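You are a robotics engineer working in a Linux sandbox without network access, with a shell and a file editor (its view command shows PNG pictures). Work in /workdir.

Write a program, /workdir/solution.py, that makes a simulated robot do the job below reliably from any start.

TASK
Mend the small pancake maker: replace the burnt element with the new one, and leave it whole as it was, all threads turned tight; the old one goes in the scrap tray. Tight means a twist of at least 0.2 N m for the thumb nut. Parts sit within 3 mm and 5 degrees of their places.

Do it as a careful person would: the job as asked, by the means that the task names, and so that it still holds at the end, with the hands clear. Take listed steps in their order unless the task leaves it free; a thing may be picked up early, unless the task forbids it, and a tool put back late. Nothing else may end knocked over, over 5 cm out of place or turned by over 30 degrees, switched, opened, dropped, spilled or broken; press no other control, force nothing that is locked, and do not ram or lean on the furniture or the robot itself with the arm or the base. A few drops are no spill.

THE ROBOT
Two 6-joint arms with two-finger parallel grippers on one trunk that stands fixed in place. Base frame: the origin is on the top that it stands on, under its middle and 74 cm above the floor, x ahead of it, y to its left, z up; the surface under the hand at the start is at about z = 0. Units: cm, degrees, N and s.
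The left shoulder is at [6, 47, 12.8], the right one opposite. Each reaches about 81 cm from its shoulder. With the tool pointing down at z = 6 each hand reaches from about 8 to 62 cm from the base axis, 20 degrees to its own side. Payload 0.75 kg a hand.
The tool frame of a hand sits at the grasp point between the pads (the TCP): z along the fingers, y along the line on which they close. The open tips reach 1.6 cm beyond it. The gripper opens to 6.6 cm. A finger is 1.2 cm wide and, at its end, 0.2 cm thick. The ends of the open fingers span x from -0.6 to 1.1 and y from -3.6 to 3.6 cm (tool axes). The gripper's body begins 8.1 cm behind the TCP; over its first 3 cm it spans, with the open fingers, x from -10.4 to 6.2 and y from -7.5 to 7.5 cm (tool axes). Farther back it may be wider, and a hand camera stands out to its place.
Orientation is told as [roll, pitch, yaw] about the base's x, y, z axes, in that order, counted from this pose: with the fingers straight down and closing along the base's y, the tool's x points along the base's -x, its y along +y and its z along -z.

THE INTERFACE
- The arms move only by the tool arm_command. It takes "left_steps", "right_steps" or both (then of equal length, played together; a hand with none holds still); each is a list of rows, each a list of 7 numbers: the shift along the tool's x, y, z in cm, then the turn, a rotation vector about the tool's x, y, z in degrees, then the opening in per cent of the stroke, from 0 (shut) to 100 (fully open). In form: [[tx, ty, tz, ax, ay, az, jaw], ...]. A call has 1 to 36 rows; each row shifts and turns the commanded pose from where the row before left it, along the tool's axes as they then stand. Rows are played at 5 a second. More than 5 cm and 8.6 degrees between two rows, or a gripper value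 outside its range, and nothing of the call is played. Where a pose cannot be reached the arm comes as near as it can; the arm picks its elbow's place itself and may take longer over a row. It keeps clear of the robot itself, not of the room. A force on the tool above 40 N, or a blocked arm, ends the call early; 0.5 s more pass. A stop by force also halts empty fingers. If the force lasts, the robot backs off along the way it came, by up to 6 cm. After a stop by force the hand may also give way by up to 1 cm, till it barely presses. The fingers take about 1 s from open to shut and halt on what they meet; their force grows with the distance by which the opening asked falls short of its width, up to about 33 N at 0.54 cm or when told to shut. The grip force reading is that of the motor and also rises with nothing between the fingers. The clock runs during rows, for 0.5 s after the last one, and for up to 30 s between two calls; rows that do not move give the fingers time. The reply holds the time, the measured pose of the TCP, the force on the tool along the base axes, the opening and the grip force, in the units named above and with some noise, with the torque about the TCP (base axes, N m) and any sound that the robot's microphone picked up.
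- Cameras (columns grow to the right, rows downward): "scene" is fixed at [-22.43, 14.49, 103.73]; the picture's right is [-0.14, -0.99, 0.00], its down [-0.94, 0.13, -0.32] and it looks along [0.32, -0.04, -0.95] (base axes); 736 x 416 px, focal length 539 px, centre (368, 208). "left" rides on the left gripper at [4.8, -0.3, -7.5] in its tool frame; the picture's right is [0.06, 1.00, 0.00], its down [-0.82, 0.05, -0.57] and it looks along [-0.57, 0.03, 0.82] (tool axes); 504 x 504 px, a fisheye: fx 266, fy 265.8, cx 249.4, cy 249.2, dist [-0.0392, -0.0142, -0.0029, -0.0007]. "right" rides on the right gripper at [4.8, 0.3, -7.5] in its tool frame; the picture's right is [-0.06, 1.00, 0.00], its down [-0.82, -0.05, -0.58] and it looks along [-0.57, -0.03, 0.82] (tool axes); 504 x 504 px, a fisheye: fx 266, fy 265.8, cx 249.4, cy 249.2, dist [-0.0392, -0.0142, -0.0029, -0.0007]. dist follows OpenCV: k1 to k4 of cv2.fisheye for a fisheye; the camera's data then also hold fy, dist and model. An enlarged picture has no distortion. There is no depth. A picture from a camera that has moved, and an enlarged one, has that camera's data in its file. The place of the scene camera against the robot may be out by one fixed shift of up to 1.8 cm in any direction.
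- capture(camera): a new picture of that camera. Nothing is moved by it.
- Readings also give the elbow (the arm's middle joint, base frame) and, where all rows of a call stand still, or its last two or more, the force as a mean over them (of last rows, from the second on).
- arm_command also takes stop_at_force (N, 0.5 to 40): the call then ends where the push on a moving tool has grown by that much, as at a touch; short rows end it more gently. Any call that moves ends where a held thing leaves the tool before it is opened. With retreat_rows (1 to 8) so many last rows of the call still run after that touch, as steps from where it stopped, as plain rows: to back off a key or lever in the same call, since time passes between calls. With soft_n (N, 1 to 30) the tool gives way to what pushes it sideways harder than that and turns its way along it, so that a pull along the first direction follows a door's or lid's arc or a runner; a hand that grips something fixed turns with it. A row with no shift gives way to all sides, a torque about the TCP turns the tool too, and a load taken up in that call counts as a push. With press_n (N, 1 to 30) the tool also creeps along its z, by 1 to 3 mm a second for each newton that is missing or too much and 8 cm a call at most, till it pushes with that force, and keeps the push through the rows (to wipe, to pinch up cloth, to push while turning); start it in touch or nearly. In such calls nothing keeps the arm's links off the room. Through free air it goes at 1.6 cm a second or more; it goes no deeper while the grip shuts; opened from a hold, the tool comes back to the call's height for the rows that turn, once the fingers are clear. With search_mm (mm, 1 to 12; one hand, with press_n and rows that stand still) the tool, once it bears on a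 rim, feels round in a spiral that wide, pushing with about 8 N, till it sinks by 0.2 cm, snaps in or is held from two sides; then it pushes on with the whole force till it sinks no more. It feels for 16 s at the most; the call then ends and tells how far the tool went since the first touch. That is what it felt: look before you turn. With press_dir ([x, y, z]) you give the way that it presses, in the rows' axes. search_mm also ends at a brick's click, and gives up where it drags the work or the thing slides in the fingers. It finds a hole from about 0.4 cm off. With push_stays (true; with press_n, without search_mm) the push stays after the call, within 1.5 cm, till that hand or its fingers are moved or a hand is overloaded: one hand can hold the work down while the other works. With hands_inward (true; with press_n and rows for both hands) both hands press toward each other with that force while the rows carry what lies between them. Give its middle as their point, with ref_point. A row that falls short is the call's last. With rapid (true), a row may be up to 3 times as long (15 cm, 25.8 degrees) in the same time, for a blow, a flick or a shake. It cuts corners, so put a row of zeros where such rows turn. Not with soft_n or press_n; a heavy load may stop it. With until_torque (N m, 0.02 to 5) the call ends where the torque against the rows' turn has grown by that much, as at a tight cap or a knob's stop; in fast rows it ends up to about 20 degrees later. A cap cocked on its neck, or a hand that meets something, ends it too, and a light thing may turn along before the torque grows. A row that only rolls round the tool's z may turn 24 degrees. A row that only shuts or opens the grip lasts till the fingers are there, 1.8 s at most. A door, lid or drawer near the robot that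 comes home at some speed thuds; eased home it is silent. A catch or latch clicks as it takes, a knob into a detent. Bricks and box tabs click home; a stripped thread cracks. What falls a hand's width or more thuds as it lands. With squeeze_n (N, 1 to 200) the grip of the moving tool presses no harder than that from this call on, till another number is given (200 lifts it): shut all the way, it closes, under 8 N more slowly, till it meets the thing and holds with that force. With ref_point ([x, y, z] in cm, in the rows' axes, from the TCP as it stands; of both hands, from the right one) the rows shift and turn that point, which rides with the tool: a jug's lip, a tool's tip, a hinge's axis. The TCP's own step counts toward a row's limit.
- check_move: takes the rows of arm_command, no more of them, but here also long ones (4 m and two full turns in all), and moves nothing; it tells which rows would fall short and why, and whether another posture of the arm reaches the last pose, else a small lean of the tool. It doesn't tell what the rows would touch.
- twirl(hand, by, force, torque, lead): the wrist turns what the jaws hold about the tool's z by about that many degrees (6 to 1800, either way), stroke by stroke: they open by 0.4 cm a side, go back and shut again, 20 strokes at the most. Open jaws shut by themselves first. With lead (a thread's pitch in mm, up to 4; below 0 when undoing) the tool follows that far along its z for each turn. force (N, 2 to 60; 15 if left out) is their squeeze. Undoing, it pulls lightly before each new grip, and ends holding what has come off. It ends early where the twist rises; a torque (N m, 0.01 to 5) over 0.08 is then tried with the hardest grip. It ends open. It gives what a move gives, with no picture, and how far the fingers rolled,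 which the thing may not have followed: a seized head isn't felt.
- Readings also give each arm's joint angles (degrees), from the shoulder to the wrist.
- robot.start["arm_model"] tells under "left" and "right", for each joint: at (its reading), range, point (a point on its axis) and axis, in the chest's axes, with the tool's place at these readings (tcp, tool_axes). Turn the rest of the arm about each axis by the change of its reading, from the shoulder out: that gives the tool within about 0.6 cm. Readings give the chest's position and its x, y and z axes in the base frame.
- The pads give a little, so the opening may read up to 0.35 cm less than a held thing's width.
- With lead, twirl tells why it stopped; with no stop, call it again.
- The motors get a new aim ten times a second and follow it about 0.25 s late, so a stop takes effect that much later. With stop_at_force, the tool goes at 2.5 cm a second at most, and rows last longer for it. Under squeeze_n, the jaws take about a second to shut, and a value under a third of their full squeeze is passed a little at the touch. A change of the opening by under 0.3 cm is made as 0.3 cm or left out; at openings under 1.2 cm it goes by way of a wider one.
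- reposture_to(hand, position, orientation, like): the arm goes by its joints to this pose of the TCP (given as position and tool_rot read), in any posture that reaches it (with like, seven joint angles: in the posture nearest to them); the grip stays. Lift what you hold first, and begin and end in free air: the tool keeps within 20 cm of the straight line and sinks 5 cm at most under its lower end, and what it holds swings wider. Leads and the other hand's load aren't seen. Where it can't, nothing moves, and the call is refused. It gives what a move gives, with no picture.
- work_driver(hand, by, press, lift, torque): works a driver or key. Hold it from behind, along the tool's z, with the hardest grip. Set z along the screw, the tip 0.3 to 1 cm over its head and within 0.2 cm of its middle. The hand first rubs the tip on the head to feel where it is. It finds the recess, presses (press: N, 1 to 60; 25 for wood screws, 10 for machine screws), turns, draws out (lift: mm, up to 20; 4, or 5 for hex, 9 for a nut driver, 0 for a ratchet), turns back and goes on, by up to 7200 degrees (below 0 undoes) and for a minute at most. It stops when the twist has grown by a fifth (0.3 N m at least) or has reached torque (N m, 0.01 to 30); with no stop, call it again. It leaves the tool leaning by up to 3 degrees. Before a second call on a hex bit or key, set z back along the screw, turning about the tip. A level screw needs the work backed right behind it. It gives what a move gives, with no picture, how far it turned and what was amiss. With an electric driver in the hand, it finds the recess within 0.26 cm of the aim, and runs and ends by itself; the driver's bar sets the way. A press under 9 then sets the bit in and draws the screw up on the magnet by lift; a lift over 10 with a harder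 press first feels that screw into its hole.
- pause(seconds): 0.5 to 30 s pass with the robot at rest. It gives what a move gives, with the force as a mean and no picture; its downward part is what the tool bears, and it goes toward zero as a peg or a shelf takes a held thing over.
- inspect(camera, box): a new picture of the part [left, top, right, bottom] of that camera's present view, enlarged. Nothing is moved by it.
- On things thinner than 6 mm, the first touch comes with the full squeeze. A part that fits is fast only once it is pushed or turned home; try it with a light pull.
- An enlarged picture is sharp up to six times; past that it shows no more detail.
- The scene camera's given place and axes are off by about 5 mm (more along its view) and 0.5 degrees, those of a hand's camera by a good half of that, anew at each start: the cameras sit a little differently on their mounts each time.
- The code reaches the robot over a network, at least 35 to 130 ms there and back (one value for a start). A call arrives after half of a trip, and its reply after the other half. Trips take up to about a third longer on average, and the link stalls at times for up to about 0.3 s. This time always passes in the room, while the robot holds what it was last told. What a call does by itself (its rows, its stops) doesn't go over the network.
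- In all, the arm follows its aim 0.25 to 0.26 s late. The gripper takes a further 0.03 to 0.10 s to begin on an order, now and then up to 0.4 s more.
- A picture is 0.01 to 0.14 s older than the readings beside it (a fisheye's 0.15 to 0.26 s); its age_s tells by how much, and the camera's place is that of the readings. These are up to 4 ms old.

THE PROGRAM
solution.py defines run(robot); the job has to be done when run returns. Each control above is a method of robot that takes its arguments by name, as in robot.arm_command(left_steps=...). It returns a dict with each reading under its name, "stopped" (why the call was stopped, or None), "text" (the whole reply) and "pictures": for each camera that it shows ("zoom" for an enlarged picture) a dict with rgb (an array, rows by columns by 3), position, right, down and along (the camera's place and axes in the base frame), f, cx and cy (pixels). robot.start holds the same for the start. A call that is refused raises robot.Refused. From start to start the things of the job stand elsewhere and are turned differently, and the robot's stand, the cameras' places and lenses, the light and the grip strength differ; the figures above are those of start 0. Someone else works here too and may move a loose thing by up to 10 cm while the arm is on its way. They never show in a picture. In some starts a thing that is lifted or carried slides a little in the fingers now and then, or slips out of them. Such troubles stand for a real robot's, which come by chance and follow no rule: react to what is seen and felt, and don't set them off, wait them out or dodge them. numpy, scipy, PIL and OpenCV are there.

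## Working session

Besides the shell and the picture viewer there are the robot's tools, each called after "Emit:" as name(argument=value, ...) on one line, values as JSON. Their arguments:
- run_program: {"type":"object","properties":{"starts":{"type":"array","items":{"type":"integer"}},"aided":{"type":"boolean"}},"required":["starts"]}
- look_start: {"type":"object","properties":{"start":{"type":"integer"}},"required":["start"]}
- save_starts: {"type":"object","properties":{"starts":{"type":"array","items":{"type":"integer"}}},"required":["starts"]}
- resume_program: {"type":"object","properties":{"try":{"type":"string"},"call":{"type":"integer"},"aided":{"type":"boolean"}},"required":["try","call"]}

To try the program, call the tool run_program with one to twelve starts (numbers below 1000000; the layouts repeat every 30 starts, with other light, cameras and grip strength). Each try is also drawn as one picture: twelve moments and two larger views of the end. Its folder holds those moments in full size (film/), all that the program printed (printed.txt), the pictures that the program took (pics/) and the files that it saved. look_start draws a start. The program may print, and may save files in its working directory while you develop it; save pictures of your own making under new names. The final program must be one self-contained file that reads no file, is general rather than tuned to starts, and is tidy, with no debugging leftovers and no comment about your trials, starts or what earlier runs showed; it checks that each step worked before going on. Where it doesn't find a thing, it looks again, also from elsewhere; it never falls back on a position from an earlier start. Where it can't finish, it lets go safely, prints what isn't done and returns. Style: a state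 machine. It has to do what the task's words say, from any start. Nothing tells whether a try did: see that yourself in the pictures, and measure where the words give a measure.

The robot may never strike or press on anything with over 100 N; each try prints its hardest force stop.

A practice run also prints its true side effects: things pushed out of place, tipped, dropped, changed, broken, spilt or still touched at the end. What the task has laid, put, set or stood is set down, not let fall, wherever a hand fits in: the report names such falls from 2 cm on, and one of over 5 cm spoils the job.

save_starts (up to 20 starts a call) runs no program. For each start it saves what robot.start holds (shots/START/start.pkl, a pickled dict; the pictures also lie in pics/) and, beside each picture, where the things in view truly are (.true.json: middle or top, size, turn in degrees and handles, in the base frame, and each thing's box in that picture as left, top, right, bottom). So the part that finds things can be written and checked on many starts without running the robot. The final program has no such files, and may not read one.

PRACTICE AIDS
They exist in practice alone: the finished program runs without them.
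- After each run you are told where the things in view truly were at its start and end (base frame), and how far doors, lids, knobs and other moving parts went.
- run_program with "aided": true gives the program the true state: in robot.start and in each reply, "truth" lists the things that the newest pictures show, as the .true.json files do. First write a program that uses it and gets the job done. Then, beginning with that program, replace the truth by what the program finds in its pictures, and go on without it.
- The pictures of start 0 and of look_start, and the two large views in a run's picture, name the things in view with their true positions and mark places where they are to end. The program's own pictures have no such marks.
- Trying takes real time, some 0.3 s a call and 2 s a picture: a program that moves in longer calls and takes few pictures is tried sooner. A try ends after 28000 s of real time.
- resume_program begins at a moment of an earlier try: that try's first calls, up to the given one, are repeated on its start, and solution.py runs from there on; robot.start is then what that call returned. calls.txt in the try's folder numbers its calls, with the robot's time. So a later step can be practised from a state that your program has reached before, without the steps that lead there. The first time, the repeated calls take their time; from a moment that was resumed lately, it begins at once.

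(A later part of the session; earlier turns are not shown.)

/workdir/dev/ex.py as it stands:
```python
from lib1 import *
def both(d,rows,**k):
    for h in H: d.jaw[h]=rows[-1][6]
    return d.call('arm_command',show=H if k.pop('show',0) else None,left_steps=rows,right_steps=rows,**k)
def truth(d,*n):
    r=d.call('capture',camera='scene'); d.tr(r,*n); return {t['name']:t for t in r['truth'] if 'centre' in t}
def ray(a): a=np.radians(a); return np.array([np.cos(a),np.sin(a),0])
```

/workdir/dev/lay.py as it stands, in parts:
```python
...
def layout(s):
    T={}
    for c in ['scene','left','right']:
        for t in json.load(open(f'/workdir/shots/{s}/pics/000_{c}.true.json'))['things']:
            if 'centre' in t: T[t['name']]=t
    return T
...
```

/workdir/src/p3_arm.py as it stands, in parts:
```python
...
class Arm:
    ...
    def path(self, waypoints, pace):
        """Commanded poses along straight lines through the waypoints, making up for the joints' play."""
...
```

```bash
cd /workdir; cat src/p2_parts.py src/p3_arm.py
```

```text
# ---------------------------------------------------------------- the parts
# Each is modelled where it sits in the whole maker: z from the table, studs along y, the front panel toward -x.

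SIDE = {"left": 1, "right": -1}
STUD_Y, STUD_TOP, RIM, PLATE_TOP = 10.4, 5.8, 4.48, 4.9
HANDLE_Y, HANDLE_BOTTOM = 14.4, 3.3
SOCKET_TOP, PIN_TIP, RING_Z = 2.7, 1.5, 4.07
NUT_HEIGHT, NUT_WIDTH, BLOCK_WIDTH, HANDLE_WIDTH = 2.2, 2.55, 4.2, 2.4
TRAY_FLOOR = 0.4

HOUSING = [Drum("red", 0, 0, 8.6, (1.35, RIM), bore=7.78), Drum("", 0, 0, 7.78, (0, 1.35)),
           Box("dark", -8.9, 0, (1.4, 6.0), (1.45, 3.9), 0.3), Box("dark", 8.8, 0, (0.9, 2.8), (0.8, 3.0), 0.1),
           *[Box("red", 0, side * 10.0, (3.0, 3.3), (2.8, RIM), 0.05) for side in (1, -1)]]
STUDS = [Drum("grey", 0, side * STUD_Y, 0.3, (RIM, STUD_TOP), step=0.3) for side in (1, -1)]
SOCKET = [Box("", 0, 0, (2.8, 4.6), (1.35, SOCKET_TOP)),
          *[Drum("dark", 0, side * 1.2, 0.29, (SOCKET_TOP - 0.3, SOCKET_TOP + 0.02)) for side in (1, -1)]]
LID = [Drum("dark", 0, 0, 8.6, (RIM, PLATE_TOP)), Box("dark", 0, 0, (2.8, 27.4), (RIM, PLATE_TOP)),
       *[Box("dark", 0, side * HANDLE_Y, (4.4, HANDLE_WIDTH), (HANDLE_BOTTOM, 5.13), 0.35) for side in (1, -1)]]


def knob(y, seat):
    top = seat + NUT_HEIGHT
    return [Drum("pale", 0, y, 1.24, (seat + 0.55, top), step=0.25), Drum("dark", 0, y, 0.31, (top - 0.3, top + 0.02))]


def lying(block_height, tip=(0, 0, 0)):
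    """An element's pose with the middle of its block at some height over the origin, tipped by a turn."""
    return frame((0, 0, block_height), turn(tip)) @ frame((0, 0, -3.6))


def element(name, tube_look, tube_radius, block_look, blob_look):
    leg = np.array([[1.1, 1.2, RING_Z], [4.64, 1.2, RING_Z], [5.09, 1.75, RING_Z]])
    path = np.r_[leg, arc(0, 0, RING_Z, 5.6, 25.5, 334.5), leg[::-1] * [1, -1, 1]]
    solids = [Tube(tube_look, path, tube_radius), Box(block_look, 0, 0, (2.2, BLOCK_WIDTH), (2.75, 4.42), 0.22, 0.2)]
    rests = [ON_ITS_PINS, lying(2.6)] + [lying(2.3, (angle * x, angle * y, 0)) for angle in (10, 20)
                                         for x, y in ((1, 0), (-1, 0), (0, 1), (0, -1))]
    return Part(name, solids, (0, 0, 3.6), (blob_look, 1.2, 2.6), rests, (2, 2, 1, 12, 12, 15), 70)


ON_ITS_PINS = lying(1.98, (0, 22, 0))
MAKER = Part("the maker", HOUSING + LID + knob(STUD_Y, PLATE_TOP) + knob(-STUD_Y, PLATE_TOP), (0, 0, RIM),
             ("dark", 8.0, PLATE_TOP), least=90)
LIDDED = Part("the maker", HOUSING + LID + STUDS, (0, 0, RIM), ("dark", 8.0, PLATE_TOP), least=60)
BASE = Part("the open maker", HOUSING + STUDS + SOCKET, (0, 0, RIM), ("grey", 7.0, 3.0), least=60)
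PLATE = Part("the plate", LID, (0, 0, RIM), ("dark", 8.0, 1.6), [frame((0, 0, -HANDLE_BOTTOM))], least=60)
NUT = Part("a thumb nut", knob(0, 0), (0, 0, 1.4), ("pale", 1.1, 1.8), slack=(2, 2, 0.3, 2, 2, 0.01), least=22)
OLD = element("the burnt element", "dark", 0.34, "brown", "brown")
NEW = element("the new element", "grey", 0.28, "grey", "pale")
TRAY = Part("the scrap tray", [Box("yellow", 0, 0, (15.8, 16.8), (0, 3.6), 0.5, 0.6)], (0, 0, 2), ("yellow", 7.5, 2.0))


# ---------------------------------------------------------------- the arms

DOWN = np.diag([-1.0, 1.0, -1.0])
STROKE = 6.6
JOINTS = [0, 1, 3, 4, 5, 6]
JOINT_PLAY = np.array([0.15, 0.66, 0.45, 0.15, 0.18, 0.25])
ELBOW_LIMIT = 50.0


class Setback(Exception):
    """A step did not work out; it is taken up again from a fresh look."""


def pointing_down(x, y, z, yaw=0.0, pitch=0.0):
    return frame((x, y, z), turn((0, 0, yaw)) @ turn((0, pitch, 0)) @ DOWN)


def backed_off(tool, distance):
    return tool @ frame((0, 0, -distance))


class Arm:
    """One arm: its kinematics, its calibration and what it last read."""

    def __init__(self, hand, start):
        model = start["arm_model"][hand]
        chest = frame(start["chest position"], np.transpose(start["chest axes"]))
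        self.hand = hand
        self.zero = np.array(model["at"], float)[JOINTS]
        self.limits = np.array(model["range"], float)[JOINTS]
        self.points = apply(chest, np.array(model["point"])[JOINTS])
        self.axes = unit(np.array(model["axis"])[JOINTS] @ chest[:3, :3].T)
        left, _, right = np.linalg.svd(np.transpose(model["tool_axes"]))
        self.home = chest @ frame(model["tcp"], left @ right)
        self.shoulder = self.points[1]
        self.span = length(self.points[2] - self.shoulder) + length(self.points[4] - self.points[2])
        self.offsets, self.shift = np.zeros(6), np.zeros(3)
        self.play, self.jaw = np.zeros(6), 100.0
        self.update(start)
        self.camera = self.given_camera = inverse(self.read_pose) @ camera_pose(start["pictures"][hand])
        self.table_colour = View(start["pictures"][hand], np.eye(4)).table_colour

    def update(self, reply):
        axes = Rotation.from_euler("xyz", reply[self.hand + "_tool_rot"], degrees=True).as_matrix() @ DOWN
        self.read_pose = frame(reply[self.hand + "_position"], axes)
        self.joints = self.inverse_kinematics(self.read_pose, np.array(reply[self.hand + "_joint angles"])[JOINTS])
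        self.opening = reply[self.hand + "_opening"]
        self.force = np.array(reply[self.hand + "_ft_force"])
        self.moment = np.array(reply[self.hand + "_moment"])

    def chain(self, joints):
        """The tool's pose at these joint angles, and a point on each joint's axis with its direction."""
        axes, shift, points, directions = np.eye(3), np.zeros(3), [], []
        for point, axis, angle in zip(self.points, self.axes, joints - self.zero):
            points.append(axes @ point + shift)
            directions.append(axes @ axis)
            axes = axes @ turn(axis * angle)
            shift = points[-1] - axes @ point
        return frame(shift, axes) @ self.home, np.array(points), np.array(directions)

    def inverse_kinematics(self, goal, joints):
        joints = np.array(joints, float)
        for _ in range(30):
            pose, points, directions = self.chain(joints)
            miss = np.r_[goal[:3, 3] - pose[:3, 3], cv2.Rodrigues(goal[:3, :3] @ pose[:3, :3].T)[0].ravel()]
            if np.abs(miss).max() < 1e-4:
                break
            slopes = np.vstack([np.cross(directions, pose[:3, 3] - points).T, directions.T])
            step = np.degrees(np.linalg.lstsq(slopes, miss, rcond=None)[0])
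            joints += step * min(1.0, 25 / np.abs(step).max())
        return joints

    def pose_at(self, joints):
        """Where the tool truly is when the joints read so."""
        return shifted(self.chain(joints + self.offsets)[0], self.shift)

    @property
    def pose(self):
        return self.pose_at(self.joints)

    def wrist(self, tool):
        return (tool @ inverse(self.home) @ np.r_[self.points[4], 1])[:3]

    def stretch(self, tool):
        """By how much the arm is short of being straight at a pose."""
        return self.span - length(self.wrist(tool) - self.shoulder)

    def joints_for(self, tool):
        """The readings at which the tool truly has this pose, with the elbow up."""
        swivel = wrap(heading(self.wrist(tool) - self.shoulder) - heading(self.points[4] - self.shoulder))
        seed = self.zero + [swivel * self.axes[0, 2], 0, 0, 0, 0, 0]
        seed[5] += wrap(yaw_of(tool) - yaw_of(self.home) - swivel) * np.sign(self.axes[5, 2])
        joints = self.inverse_kinematics(shifted(tool, -self.shift), seed) - self.offsets
        return np.r_[joints[:5], wrap(joints[5])]

    def elbow_out(self, joints):
        """How far the elbow stands out sideways beyond the space over the robot's own base."""
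        return abs(self.chain(joints)[1][2, 1]) - ELBOW_LIMIT

    def eased(self, tool):
        """A pose near to this one, in free air, at which the arm is neither folded back nor straight."""
        outward = unit((tool[:3, 3] - self.shoulder) * [1, 1, 0])
        while self.stretch(tool) < 1.5:
            tool = shifted(tool, -0.5 * outward)
        while self.elbow_out(self.joints_for(tool)) > 0:
            tool = shifted(tool, 0.5 * outward)
        return tool

    def path(self, waypoints, pace):
        """Commanded poses along straight lines through the waypoints, making up for the joints' play."""
        poses, joints, play = [self.chain(self.joints + self.play)[0]], self.joints, self.play
        for waypoint in waypoints:
            goal = self.joints_for(waypoint)
            first, last = self.chain(joints)[0], self.chain(goal)[0]
            almost = frame(0.9 * last[:3, 3] + 0.1 * first[:3, 3], self.chain(0.9 * goal + 0.1 * joints)[0][:3, :3])
            arriving = 10 * (goal - self.inverse_kinematics(almost, goal))
            next_play = np.where(np.abs(arriving) > 0.04, np.sign(arriving) * JOINT_PLAY, play)
            start, end = joints + play, goal + next_play
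            origin, target = poses[-1][:3, 3], self.chain(end)[0][:3, 3]
            sweep = [self.chain(start + (end - start) * share)[0][:3, :3] for share in np.linspace(0, 1, 7)]
            angle = 6 * max(length(turn_of(a.T @ b)) for a, b in zip(sweep, sweep[1:]))
            count = max(1, math.ceil(length(target - origin) / pace), math.ceil(angle / min(8.0, 3 * pace + 1.5)))
            for share in np.arange(1, count + 1) / count:
                poses.append(frame(origin + (target - origin) * share, self.chain(start + (end - start) * share)[0][:3, :3]))
            joints, play = goal, next_play
        return poses, joints, play

    def holds(self, width):
        return self.jaw == 0 and width - 0.75 < self.opening < width + 0.45


class Shot:
    """A hand camera picture with the arm's state when it was taken."""

    def __init__(self, arm, picture):
        self.arm, self.picture, self.opening = arm, picture, arm.opening
        self.joints = arm.inverse_kinematics(camera_pose(picture) @ inverse(arm.given_camera), arm.joints)

    def view(self):
        tool = self.arm.pose_at(self.joints)
        view = View(self.picture, tool @ self.arm.camera, self.arm.table_colour)
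        view.tool = tool
        view.blank_gripper(tool, self.opening)
        return view


class Rig:
    """The robot's two arms and their cameras."""

    def __init__(self, robot):
        self.robot = robot
        self.arms = {hand: Arm(hand, robot.start) for hand in HANDS}

    def call(self, control, **arguments):
        reply = getattr(self.robot, control)(**arguments)
        for arm in self.arms.values():
            arm.update(reply)
        return reply

    def shoot(self, hand):
        return Shot(self.arms[hand], self.robot.capture(camera=hand)["pictures"][hand])

    def look(self, hand):
        return self.shoot(hand).view()

    def play(self, rows, **options):
        """Plays rows of any number for one hand or both; gives the last reply."""
        count = max(len(own) for own in rows.values())
        rows = {hand: own + [[0.0] * 6 + own[-1][6:]] * (count - len(own)) for hand, own in rows.items()}
        for first in range(0, count, 36):
            steps = {hand + "_steps": [[float(value) for value in row] for row in own[first:first + 36]]
                     for hand, own in rows.items()}
            reply = self.call("arm_command", **steps, **options)
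            if reply["stopped"]:
                break
        for hand, own in rows.items():
            self.arms[hand].jaw = own[-1][6]
        return reply

    def go(self, goals, pace=4.0, rest=1, opening=None, **options):
        """Moves hands to poses, or through lists of poses; gives the reason if the move was stopped."""
        rows, plans = {}, {}
        for hand, goal in goals.items():
            arm = self.arms[hand]
            jaw = arm.jaw if opening is None else min(100.0, 100 * opening / STROKE)
            poses, joints, play = arm.path(goal if isinstance(goal, list) else [goal], pace)
            steps = [inverse(a) @ b for a, b in zip(poses, poses[1:])]
            rows[hand] = [[*step[:3, 3], *turn_of(step[:3, :3]), jaw] for step in steps] + [[0.0] * 6 + [jaw]] * rest
            plans[hand] = (arm.joints, joints + play, play)
        stopped = self.play(rows, **options)["stopped"]
        for hand, (before, command, play) in plans.items():
            arm = self.arms[hand]
            lag = np.clip(command - arm.joints, -JOINT_PLAY, JOINT_PLAY)
            arm.play = np.zeros(6) if stopped else np.where(np.abs(arm.joints - before) > 0.25, play, lag)
        return stopped

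    def move(self, goals, pace=4.0, **options):
        """A move through free air."""
        stopped = self.go(goals, pace, **options)
        if stopped:
            raise Setback("a move was stopped: " + stopped)

    def miss(self, hand, goal):
        """How far a hand is from a pose, in cm; a degree counts as a millimetre."""
        difference = inverse(goal) @ self.arms[hand].pose
        return max(length(difference[:3, 3]), 0.1 * length(turn_of(difference[:3, :3])))

    def settle(self, goals, within=0.08, tries=4, pace=1.5, **options):
        """Moves hands to poses and corrects them until they are there."""
        for _ in range(tries):
            self.move(goals, pace, **options)
            goals = {hand: goal for hand, goal in goals.items() if self.miss(hand, goal) > within}
            if not goals:
                break

    def grip(self, hands, opening, **options):
        self.play({hand: [[0.0] * 6 + [min(100.0, 100 * opening / STROKE)]] * 2 for hand in hands}, **options)

    def calibrate_camera(self, shots):
        """Finds where a hand's camera truly sits, from how it sees the open fingers."""
        arm = shots[0].arm
        views = [View(shot.picture, arm.given_camera, arm.table_colour) for shot in shots]
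        found = fit(views, OpenFingers(STROKE), np.eye(4), WIDE[1:])
        if found.share > 0.4:
            arm.camera = inverse(found.pose) @ arm.given_camera

    def calibrate_arms(self, sightings, guess):
        """Finds the joints' offsets from shots of one part that stands on the table; gives that part's pose."""
        floor = np.diag(np.array([0.04] * 3 + [0.15] * 3) ** 2)
        seen = [(shot, inverse(shot.arm.pose_at(shot.joints)) @ found.pose @ frame(MAKER.middle),
                 np.linalg.cholesky(np.linalg.inv(np.linalg.inv(found.information) + floor)).T)
                for shot, found in sightings]
        spread = np.r_[np.tile([2.0] * 6 + [0.3] * 3, 2), 100, 100, 100]

        def misses(values):
            for arm, own in zip(self.arms.values(), values[:18].reshape(2, 9)):
                arm.offsets, arm.shift = own[:6].copy(), own[6:].copy()
            standing = flat(guess[0, 3] + values[18], guess[1, 3] + values[19], MAKER.middle[2], yaw_of(guess) + values[20])
            gaps = [(inverse(shot.arm.pose_at(shot.joints) @ relative) @ standing, weight) for shot, relative, weight in seen]
            return np.concatenate([weight @ np.r_[gap[:3, 3], turn_of(gap[:3, :3])] for gap, weight in gaps] + [values / spread])

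        values = least_squares(misses, np.zeros(21), loss="soft_l1", f_scale=2.0).x
        misses(values)
        return flat(guess[0, 3] + values[18], guess[1, 3] + values[19], 0, yaw_of(guess) + values[20])
```

```bash
cd /workdir; cat dev/vis.py dev/lay.py dev/logs.py mont.py; cat solution.py | head -80; cat shots/0/pics/000_scene.true.json 2>/dev/null | head -100; ls shots/0 shots/0/pics
```

```text
import sys,glob
for f in sorted(glob.glob('/workdir/src/p[012]_*.py')): exec(compile(open(f).read(),f,'exec'))
sys.path.insert(0,'/workdir'); sys.path.insert(0,'/workdir/dev')
from mont import mont
from logs import pics
import pickle,json
np.set_printoptions(precision=2,suppress=True,linewidth=200)
def tool_pose(r,h): return frame(r[h+'_position'],Rotation.from_euler('xyz',r[h+'_tool_rot'],degrees=True).as_matrix()@np.diag([-1.,1,-1]))
def draw(view,items,k=2,crop=None,im=None):
    im=cv2.resize(np.clip(view.rgb-6,0,255).astype(np.uint8)[...,::-1]*(0.6+0.4*(view.valid[...,None]>0)).astype(np.float32),None,fx=k,fy=k,interpolation=cv2.INTER_CUBIC).clip(0,255).astype(np.uint8)
    allp=[]
    for model,pose,*o in items:
        P,O,L=model.outline(apply(inverse(pose),view.pose[:3,3]),[(a.solids,inverse(pose)@b) for a,b in (o[0] if o else ())])
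        if not len(P): continue
        px=view.project(apply(pose,P)); n=unit(view.project(apply(pose,P+.02*O))-px); f,c,u=find_edges(view,px,n,L,2.5)
        for p,ff,cc,uu in zip(px,f,c,u):
            if uu: cv2.circle(im,tuple(int(v) for v in ((p+.5)*k-.5)*16),16,(0,255,0) if cc>.2 and abs(ff)<1.5 else (255,0,255),-1,cv2.LINE_AA,4); allp.append(p)
    if crop and allp:
        c=(np.min(allp,0)+np.max(allp,0))/2*k; im=cv2.copyMakeBorder(im,crop,crop,crop,crop,0); x,y=(c+crop/2).astype(int); im=im[y:y+crop,x:x+crop]
    return np.ascontiguousarray(im)
import json,numpy as np,cv2
def layout(s):
    T={}
    for c in ['scene','left','right']:
        for t in json.load(open(f'/workdir/shots/{s}/pics/000_{c}.true.json'))['things']:
            if 'centre' in t: T[t['name']]=t
    return T
def boxd(P,c,size,yaw):
    a=np.radians(yaw); d=P-np.array(c[:2]); u=d@[np.cos(a),np.sin(a)]; v=d@[-np.sin(a),np.cos(a)]
    return np.hypot(np.maximum(abs(u)-size[0]/2,0),np.maximum(abs(v)-size[1]/2,0))
if __name__=='__main__':
  X,Y=np.meshgrid(np.arange(-5,55,.25),np.arange(-35,30,.25),indexing='ij'); P=np.stack([X,Y],-1)
  ims=[]
  for s in range(30):
    T=layout(s); m=np.array(T['well plate']['centre'][:2]) if 'well plate' in T else None
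    D=np.minimum(np.hypot(X,Y)-4.7,np.linalg.norm(P-m,axis=-1)-8.6)
    D=np.minimum(D,boxd(P,m,(23.4,3),-90)); D=np.minimum(D,boxd(P,m-[.2,0],(6,18.8),-90))
    for n in ['card insert','leaflet','scrap tray']:
        if n in T: D=np.minimum(D,boxd(P,T[n]['centre'],T[n]['size'],T[n]['yaw']))
    De=np.minimum(D,np.linalg.norm(P-T['new element']['centre'][:2],axis=-1)-6.1) if 'new element' in T else D
    dl=np.hypot(X-6,Y-47); dr=np.hypot(X-6,Y+47)
    out=[]
    for DD,a,b in[(De,56,56),(De,56,62),(D,56,56),(D,62,56)]:
        S=np.where((dl<a)&(dr<b)&(np.hypot(X,Y)>12),DD-6.1,-9); i=np.unravel_index(S.argmax(),S.shape); out.append(f'{S[i]:5.1f}@({X[i]:4.0f},{Y[i]:4.0f})')
    e=T.get('new element',{})
    print(s,m,*out,'new',e.get('centre'),e.get('yaw'),e.get('tilt'),'card',T.get('card insert',{}).get('centre'))
    im=np.zeros(X.shape+(3,),np.uint8); im[:]=(90,140,90); im[(dl<56)&(dr<56)]=(120,190,120); im[De<=0]=(255,255,255); im[D<=0]=(40,40,160)
    im=np.ascontiguousarray(im[::-1,::-1]); cv2.putText(im,str(s),(4,14),0,.5,(0,255,255)); ims.append(im)
  cv2.imwrite('/workdir/pics/m.png',np.vstack([np.hstack(ims[i*6:i*6+6]) for i in range(5)]))
import pickle,glob
def pics(run):
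    L=pickle.load(open(glob.glob(f'/workdir/runs/{run:03d}_*/log.pkl')[0],'rb')); out=[]; last=None
    for e in L:
        n,name,k,r=e[:4]
        if 'left_position' in r: last=r
        elif last is None and len(e)>4: last=e[4]
        for c,p in (r.get('pictures') or {}).items(): out.append((n,c,k.get('camera'),p,last,r.get('truth')))
    return out
import sys,cv2,numpy as np
def mont(files,out,cols=2,scale=1.0,label=True):
    ims=[]
    for f in files:
        im=cv2.imread(f) if isinstance(f,str) else f
        if scale!=1: im=cv2.resize(im,None,fx=scale,fy=scale,interpolation=cv2.INTER_AREA if scale<1 else cv2.INTER_CUBIC)
        if label and isinstance(f,str): cv2.putText(im,f.split('/')[-1][:-4],(4,14),0,0.5,(0,255,255),1)
        ims.append(im)
    h=max(i.shape[0] for i in ims); w=max(i.shape[1] for i in ims)
    rows=(len(ims)+cols-1)//cols
    M=np.zeros((rows*h,cols*w,3),np.uint8)
    for k,i in enumerate(ims):
        M[k//cols*h:k//cols*h+i.shape[0],k%cols*w:k%cols*w+i.shape[1]]=i
    cv2.imwrite(out,M)
if __name__=='__main__':
    import os; os.path.exists(sys.argv[1]) and os.remove(sys.argv[1])
    mont([f for f in sys.argv[4:] if os.path.exists(f)],sys.argv[1],int(sys.argv[2]),float(sys.argv[3]))
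import sys; sys.path.insert(0,'/workdir/dev')
from ex import *
def run(robot):
    d=Dev(robot)
    try:
        h='left'
        C=np.array([26.4,10.5,0]); R=[0,0,-1]
        d.fine(h,C+[0,0,7],R,jaw=90,n=2)
        d.fine(h,C+[0,0,4.5],R,n=2); d.pic(h)
        d.grip(h,0,squeeze_n=200); d.pic(h); d.zoom(h,[150,120,350,320]); truth(d,'burnt','maker')
        for i in range(8):
            d.raw(h,[[0,0,-.25,0,0,0,0]]*2+[[0,0,0,0,0,0,0]]*2); truth(d,'burnt','maker')
        d.go(h,C+[0,0,9],R); d.pic(h)
        d.go(h,[16,-3+20,9],R); 
        d.go(h,[37,3,9],R,step=1.5) if 0 else 0
        d.go(h,[29,31,12],[0,0,0]); d.go(h,[30,42,5],[0,0,0])
        d.go(h,[30,42,1],[0,0,0],step=.3,stop_at_force=6); truth(d,'burnt')
        d.grip(h,90); d.go(h,[30,42,10],[0,0,0]); truth(d,'burnt'); d.pic(h)
        for p,r in [([0,0,18],[0,0,0]),([0,0,7],[0,0,0]),([-5,0,7],[0,0,0]),([0,4,7],[0,0,-90]),([0,0,7],[0,0,-90])]:
            d.go(h,C+p,r,jaw=100,hold=1); d.pic(h)
            if p[2]<12: d.zoom(h,[180,120,320,260] if p[:2]==[0,0] else [180,200,320,340])
        d.go(h,[24,30,20],[0,0,0])
        h='right'; E=np.array([6.7,-22.5,0])
        for p,r in [([0,0,18],[0,0,0]),([0,0,8],[0,0,31]),([-6,-3,5],[0,-20,31]),([3,-6,7],[0,0,100]),([8,0,5],[0,20,179])]:
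            d.go(h,E+p,r,jaw=100,hold=1); d.pic(h)
            if p[2]<12: d.zoom(h,[150,130,350,330])
    finally: d.save()
{"time_s": 0.0, "things": [{"name": "well plate", "centre": [27.0, 11.0, 4.2], "size": [31.2, 17.2, 1.8], "yaw": -90.0, "tilt": 0, "foot_top_z": [3.3, 5.1], "box": [267, 98, 421, 176]}, {"name": "new element", "centre": [0.6, -13.9, 1.5], "size": [12.2, 11.7, 2.9], "yaw": -58.0, "tilt": 22, "foot_top_z": [-2.1, 5.0], "box": [456, 223, 518, 272]}, {"name": "thumb nut", "centre": [27.0, 21.4, 6.0], "size": [2.6, 2.6, 2.2], "yaw": -90.0, "tilt": 0, "foot_top_z": [4.9, 7.1], "box": [285, 131, 299, 146]}, {"name": "thumb nut", "centre": [27.0, 0.6, 6.0], "size": [2.6, 2.6, 2.2], "yaw": -90.0, "tilt": 0, "foot_top_z": [4.9, 7.1], "box": [389, 119, 402, 134]}, {"name": "scrap tray", "top": [37.0, -16.5, 0.4], "size": [16.0, 15.0], "yaw": -90.0}, {"name": "leaflet", "centre": [51.4, 27.4, 13.3], "size": [42.0, 19.3, 26.5], "yaw": -91.0, "tilt": 0, "foot_top_z": [0.0, 26.5], "box": [128, 0, 357, 102]}, {"name": "small pancake maker", "centre": [26.8, 11.0, 2.9], "size": [23.4, 18.8, 5.8], "yaw": -90.0, "tilt": 0, "foot_top_z": [0.0, 5.8], "box": [288, 136, 402, 187]}, {"name": "card insert", "centre": [20.0, -16.0, 1.4], "size": [14.0, 10.0, 2.7], "yaw": -90.0, "tilt": 0, "foot_top_z": [0.0, 2.7], "box": [440, 130, 513, 187]}, {"name": "scrap tray", "centre": [37.0, -16.5, 1.8], "size": [17.0, 16.0, 3.5], "yaw": -90.0, "tilt": 0, "foot_top_z": [0.0, 3.5], "box": [421, 47, 512, 125]}]}shots/0:
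pics
start.pkl

shots/0/pics:
000_left.json
000_left.png
000_left.true.json
000_right.json
000_right.png
000_right.true.json
000_scene.json
000_scene.png
000_scene.true.json
```

View /workdir/start0/pics/000_scene.png

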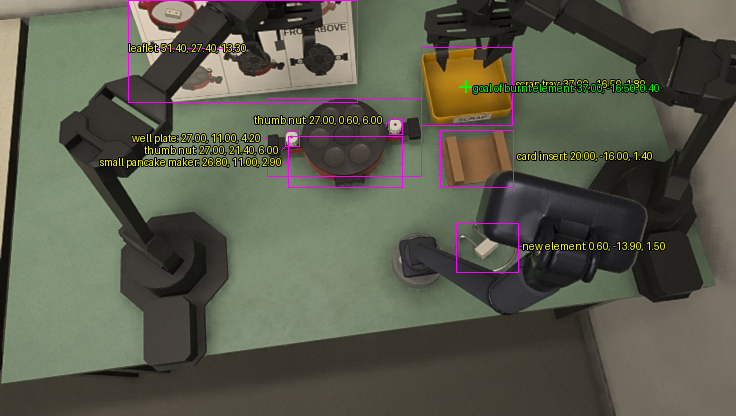

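View /workdir/start0/pics/000_right.png

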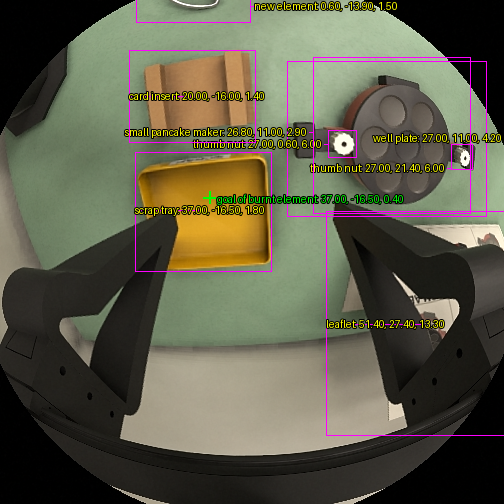

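View /workdir/start0/pics/000_left.png

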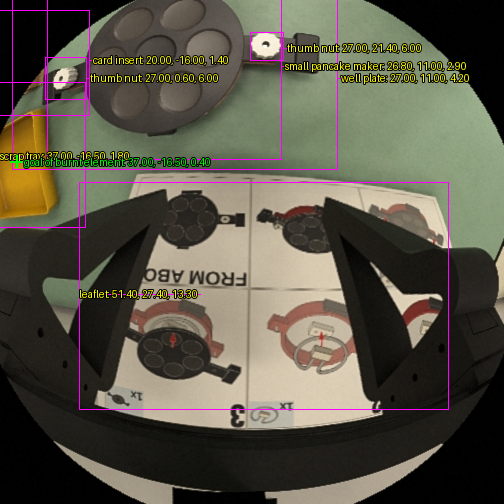

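```bash
cd /workdir; head -30 runs/013_start18/calls.txt; tail -5 runs/013_start18/calls.txt; ls runs/013_start18 runs/012_start18 runs/012_start18/pics runs/011_start18/pics | head -120; cat dev/ex.py
```

```text
1 1.5 s arm_command
2 5.0 s arm_command
3 5.7 s arm_command
4 6.5 s arm_command
5 7.3 s arm_command
6 8.3 s arm_command
7 9.5 s arm_command
8 12.2 s arm_command
9 13.6 s arm_command
10 16.2 s arm_command
11 16.3 s capture
12 17.8 s arm_command
13 20.6 s arm_command
14 21.6 s arm_command
15 24.4 s arm_command
16 26.1 s arm_command
17 29.2 s arm_command
18 30.4 s arm_command
19 33.0 s arm_command
20 34.5 s arm_command
21 37.1 s arm_command
22 38.1 s arm_command
23 40.9 s arm_command
24 42.4 s arm_command
25 45.3 s arm_command
26 46.2 s arm_command
27 48.8 s arm_command
28 50.4 s arm_command
29 53.0 s arm_command
30 53.9 s arm_command
186 223.2 s capture
187 223.3 s inspect
188 227.3 s arm_command
189 227.4 s capture
190 227.5 s inspect
runs/011_start18/pics:
082_scene.json
082_scene.png
085_left.json
085_left.png
087_left.json
087_left.png
089_left.json
089_left.png
092_scene.json
092_scene.png
094_scene.json
094_scene.png
096_scene.json
096_scene.png
097_left.json
097_left.png
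099_scene.json
099_scene.png

runs/012_start18:
calls.txt
film
film.png
log.pkl
pics
printed.txt
solution.py
start.pkl

runs/012_start18/pics:
105_scene.json
105_scene.png
107_scene.json
107_scene.png
108_left.json
108_left.png
110_scene.json
110_scene.png
112_scene.json
112_scene.png
114_scene.json
114_scene.png
116_left.json
116_left.png
117_scene.json
117_scene.png
119_left.json
119_left.png
121_left.json
121_left.png
123_left.json
123_left.png
124_zoom.json
124_zoom.png
126_left.json
126_left.png
127_zoom.json
127_zoom.png
130_left.json
130_left.png
131_zoom.json
131_zoom.png
133_left.json
133_left.png
134_zoom.json
134_zoom.png
136_left.json
136_left.png
137_zoom.json
137_zoom.png
140_left.json
140_left.png
141_zoom.json
141_zoom.png
143_left.json
143_left.png
144_zoom.json
144_zoom.png
146_left.json
146_left.png
147_zoom.json
147_zoom.png
150_left.json
150_left.png
151_zoom.json
151_zoom.png

runs/013_start18:
calls.txt
film
film.png
log.pkl
pics
printed.txt
solution.py
start.pkl
from lib1 import *
def both(d,rows,**k):
    for h in H: d.jaw[h]=rows[-1][6]
    return d.call('arm_command',show=H if k.pop('show',0) else None,left_steps=rows,right_steps=rows,**k)
def truth(d,*n):
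    r=d.call('capture',camera='scene'); d.tr(r,*n); return {t['name']:t for t in r['truth'] if 'centre' in t}
def ray(a): a=np.radians(a); return np.array([np.cos(a),np.sin(a),0])
```

```bash
cd /workdir; cat > /tmp/a.py <<'E'
import sys,pickle; sys.path.insert(0,'/workdir/dev')
from lay import *
for s in range(30):
    T=layout(s); st=pickle.load(open(f'/workdir/shots/{s}/start.pkl','rb'))
    l=T.get('leaflet',{}); e=T.get('new element',{}); c=T.get('card insert',{})
    print(s,T['well plate']['centre'][:2],'L',st['left_position'],'R',st['right_position'],'leaf',l.get('centre',[0,0])[:2],l.get('yaw'),'new',e.get('centre'),e.get('yaw'),e.get('tilt'),'card',c.get('centre',[0,0])[:2],c.get('yaw'))
print(st['arm_model']['left']['range'])
E
python3 /tmp/a.py
```

```text
0 [27.0, 11.0] L [36.56, 20.12, 22.27] R [27.09, -9.96, 27.08] leaf [51.4, 27.4] -91.0 new [0.6, -13.9, 1.5] -58.0 22 card [20.0, -16.0] -90.0
1 [32.0, 6.0] L [32.09, 14.64, 26.52] R [33.46, -11.06, 22.15] leaf [59.4, 13.5] -82.0 new [13.5, -8.8, 2.1] -107.0 0 card [13.7, -8.8] -107.0
2 [32.0, 6.0] L [32.77, 12.99, 22.21] R [31.33, -16.23, 22.32] leaf [53.8, 17.6] -92.0 new [4.3, -21.6, 1.5] 81.0 22 card [12.6, -17.8] -96.0
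3 [32.0, -4.0] L [28.76, 1.93, 22.06] R [32.54, -26.22, 26.96] leaf [58.5, 12.5] -100.0 new [11.1, -28.5, 1.5] 171.0 22 card [13.1, -19.1] -61.0
4 [32.0, 6.0] L [34.01, 9.01, 22.12] R [26.91, -10.34, 27.42] leaf [61.5, 16.7] -90.0 new [7.6, -18.4, 1.5] 153.0 22 card [25.0, -21.0] -90.0
5 [27.0, 6.0] L [32.84, 12.92, 25.9] R [26.7, -10.81, 22.26] leaf [51.9, 10.7] -83.0 new [12.2, -23.4, 2.1] -73.0 0 card [12.4, -23.4] -73.0
6 [32.0, 6.0] L [32.79, 12.91, 22.14] R [26.2, -12.06, 27.91] leaf [56.0, 21.3] -95.0 new [5.8, -16.4, 1.4] 167.0 17 card [12.1, -14.6] -88.0
7 [17.0, 6.0] L [33.5, 11.06, 22.17] R [31.67, -15.54, 22.25] leaf [42.9, 18.4] -103.0 new [4.4, -23.1, 2.1] -105.0 0 card [4.6, -23.2] -105.0
8 [27.0, 1.0] L [34.49, 7.25, 22.08] R [38.08, -23.43, 22.31] leaf [52.1, 16.7] -102.0 new [16.5, -25.7, 2.1] -91.0 0 card [16.8, -25.8] -91.0
9 [27.0, 11.0] L [30.41, 17.98, 25.52] R [34.29, -8.23, 22.12] leaf [50.6, 15.6] -94.0 new [17.7, -19.0, 2.1] -67.0 0 card [17.9, -18.9] -67.0
10 [27.0, 11.0] L [31.5, 15.91, 24.89] R [32.66, -13.32, 27.17] leaf [51.9, 21.9] -83.0 new [11.5, -19.5, 1.3] -117.0 20 card [18.1, -15.7] -85.0
11 [17.0, 11.0] L [36.79, 19.69, 22.21] R [33.36, -11.62, 22.17] leaf [44.9, 24.8] -92.0 new [4.9, -22.9, 1.3] -23.0 20 card [9.5, -14.5] -85.0
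12 [32.0, 6.0] L [32.87, 12.7, 22.2] R [31.75, -15.25, 22.23] leaf [55.2, 21.1] -89.0 new [15.2, -21.9, 1.5] 172.0 22 card [14.8, -12.8] -94.0
13 [27.0, 11.0] L [31.34, 16.3, 28.77] R [33.06, -12.23, 22.19] leaf [49.7, 22.1] -84.0 new [7.3, -13.0, 2.1] -89.0 0 card [7.6, -13.0] -89.0
14 [27.0, 11.0] L [30.94, 16.96, 25.84] R [33.88, -9.8, 22.15] leaf [50.1, 23.8] -84.0 new [12.3, -22.8, 1.6] -134.0 8 card [18.1, -15.1] -118.0
15 [27.0, 11.0] L [32.46, 13.7, 22.19] R [34.29, -8.23, 22.13] leaf [56.6, 18.5] -89.0 new [8.8, -26.2, 1.6] -137.0 8 card [14.5, -18.5] -126.0
16 [27.0, 11.0] L [31.74, 15.28, 22.22] R [32.29, -14.09, 22.22] leaf [54.8, 16.0] -97.0 new [17.8, -27.4, 1.3] -45.0 20 card [17.1, -18.1] -65.0
17 [27.0, 11.0] L [36.46, 20.38, 22.25] R [33.04, -12.44, 25.91] leaf [53.4, 19.2] -100.0 new [12.2, -16.1, 2.1] -88.0 0 card [12.4, -16.1] -88.0
18 [27.0, 11.0] L [38.28, 23.07, 22.24] R [34.0, -9.31, 22.15] leaf [51.8, 19.7] -84.0 new [6.7, -22.5, 1.5] -59.0 22 card [20.0, -16.0] -90.0
19 [17.0, 11.0] L [36.2, 20.73, 22.28] R [34.71, -6.32, 22.07] leaf [42.1, 26.8] -94.0 new [-0.7, -15.5, 2.1] -95.0 0 card [-0.5, -15.5] -95.0
20 [17.0, 11.0] L [33.09, 25.59, 27.04] R [33.85, -9.88, 22.14] leaf [38.3, 23.3] -92.0 new [6.2, -18.4, 1.9] 20.0 7 card [7.5, -16.4] -97.0
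21 [27.0, 11.0] L [36.06, 20.99, 22.26] R [34.39, -7.8, 22.1] leaf [53.6, 18.4] -83.0 new [1.3, -17.5, 1.5] 116.0 22 card [20.0, -16.0] -90.0
22 [27.0, 11.0] L [34.74, 23.17, 22.29] R [33.52, -10.99, 22.23] leaf [48.7, 28.1] -88.0 new [16.2, -17.0, 2.1] -78.0 0 card [16.4, -16.9] -78.0
23 [27.0, 11.0] L [35.99, 25.79, 26.33] R [34.41, -7.83, 22.12] leaf [53.5, 26.9] -88.0 new [9.6, -15.5, 1.5] -18.0 20 card [18.7, -15.8] -98.0
24 [27.0, 11.0] L [34.43, 23.63, 25.06] R [27.82, -7.69, 27.74] leaf [52.5, 23.2] -91.0 new [17.9, -17.4, 2.1] -106.0 0 card [18.1, -17.5] -106.0
25 [22.0, 6.0] L [33.58, 10.82, 22.17] R [26.89, -10.39, 27.68] leaf [46.5, 10.8] -88.0 new [2.8, -15.2, 2.1] -98.0 0 card [3.0, -15.2] -98.0
26 [27.0, 11.0] L [37.01, 19.3, 22.22] R [33.41, -11.33, 22.21] leaf [55.4, 23.9] -84.0 new [16.9, -23.9, 1.5] -167.0 22 card [15.1, -15.8] -68.0
27 [27.0, 11.0] L [32.84, 12.82, 22.25] R [33.65, -10.52, 22.18] leaf [53.9, 27.1] -80.0 new [8.7, -26.4, 1.6] 34.0 15 card [13.4, -18.2] -115.0
28 [27.0, 11.0] L [37.05, 19.17, 22.27] R [34.78, -5.83, 22.07] leaf [48.2, 21.6] -91.0 new [6.1, -13.7, 1.5] -176.0 22 card [20.0, -16.0] -90.0
29 [27.0, 11.0] L [30.92, 17.1, 25.74] R [33.55, -10.76, 22.17] leaf [54.9, 16.5] -83.0 new [7.2, -25.4, 1.5] -155.0 22 card [20.0, -16.0] -90.0
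[[-175.0, 175.0], [-104.0, 70.0], [0.0, 0.0], [2.0, 178.0], [-175.0, 175.0], [-105.0, 126.0], [-175.0, 175.0]]
```

```bash
cd /workdir; python3 mont.py pics/m.png 4 0.75 runs/011_start18/pics/08[579]_left.png runs/011_start18/pics/097_left.png runs/012_start18/pics/1{08,16,19,21}_left.png runs/012_start18/pics/1{24,27,31,34}_zoom.png
```

```text
(no output)
```

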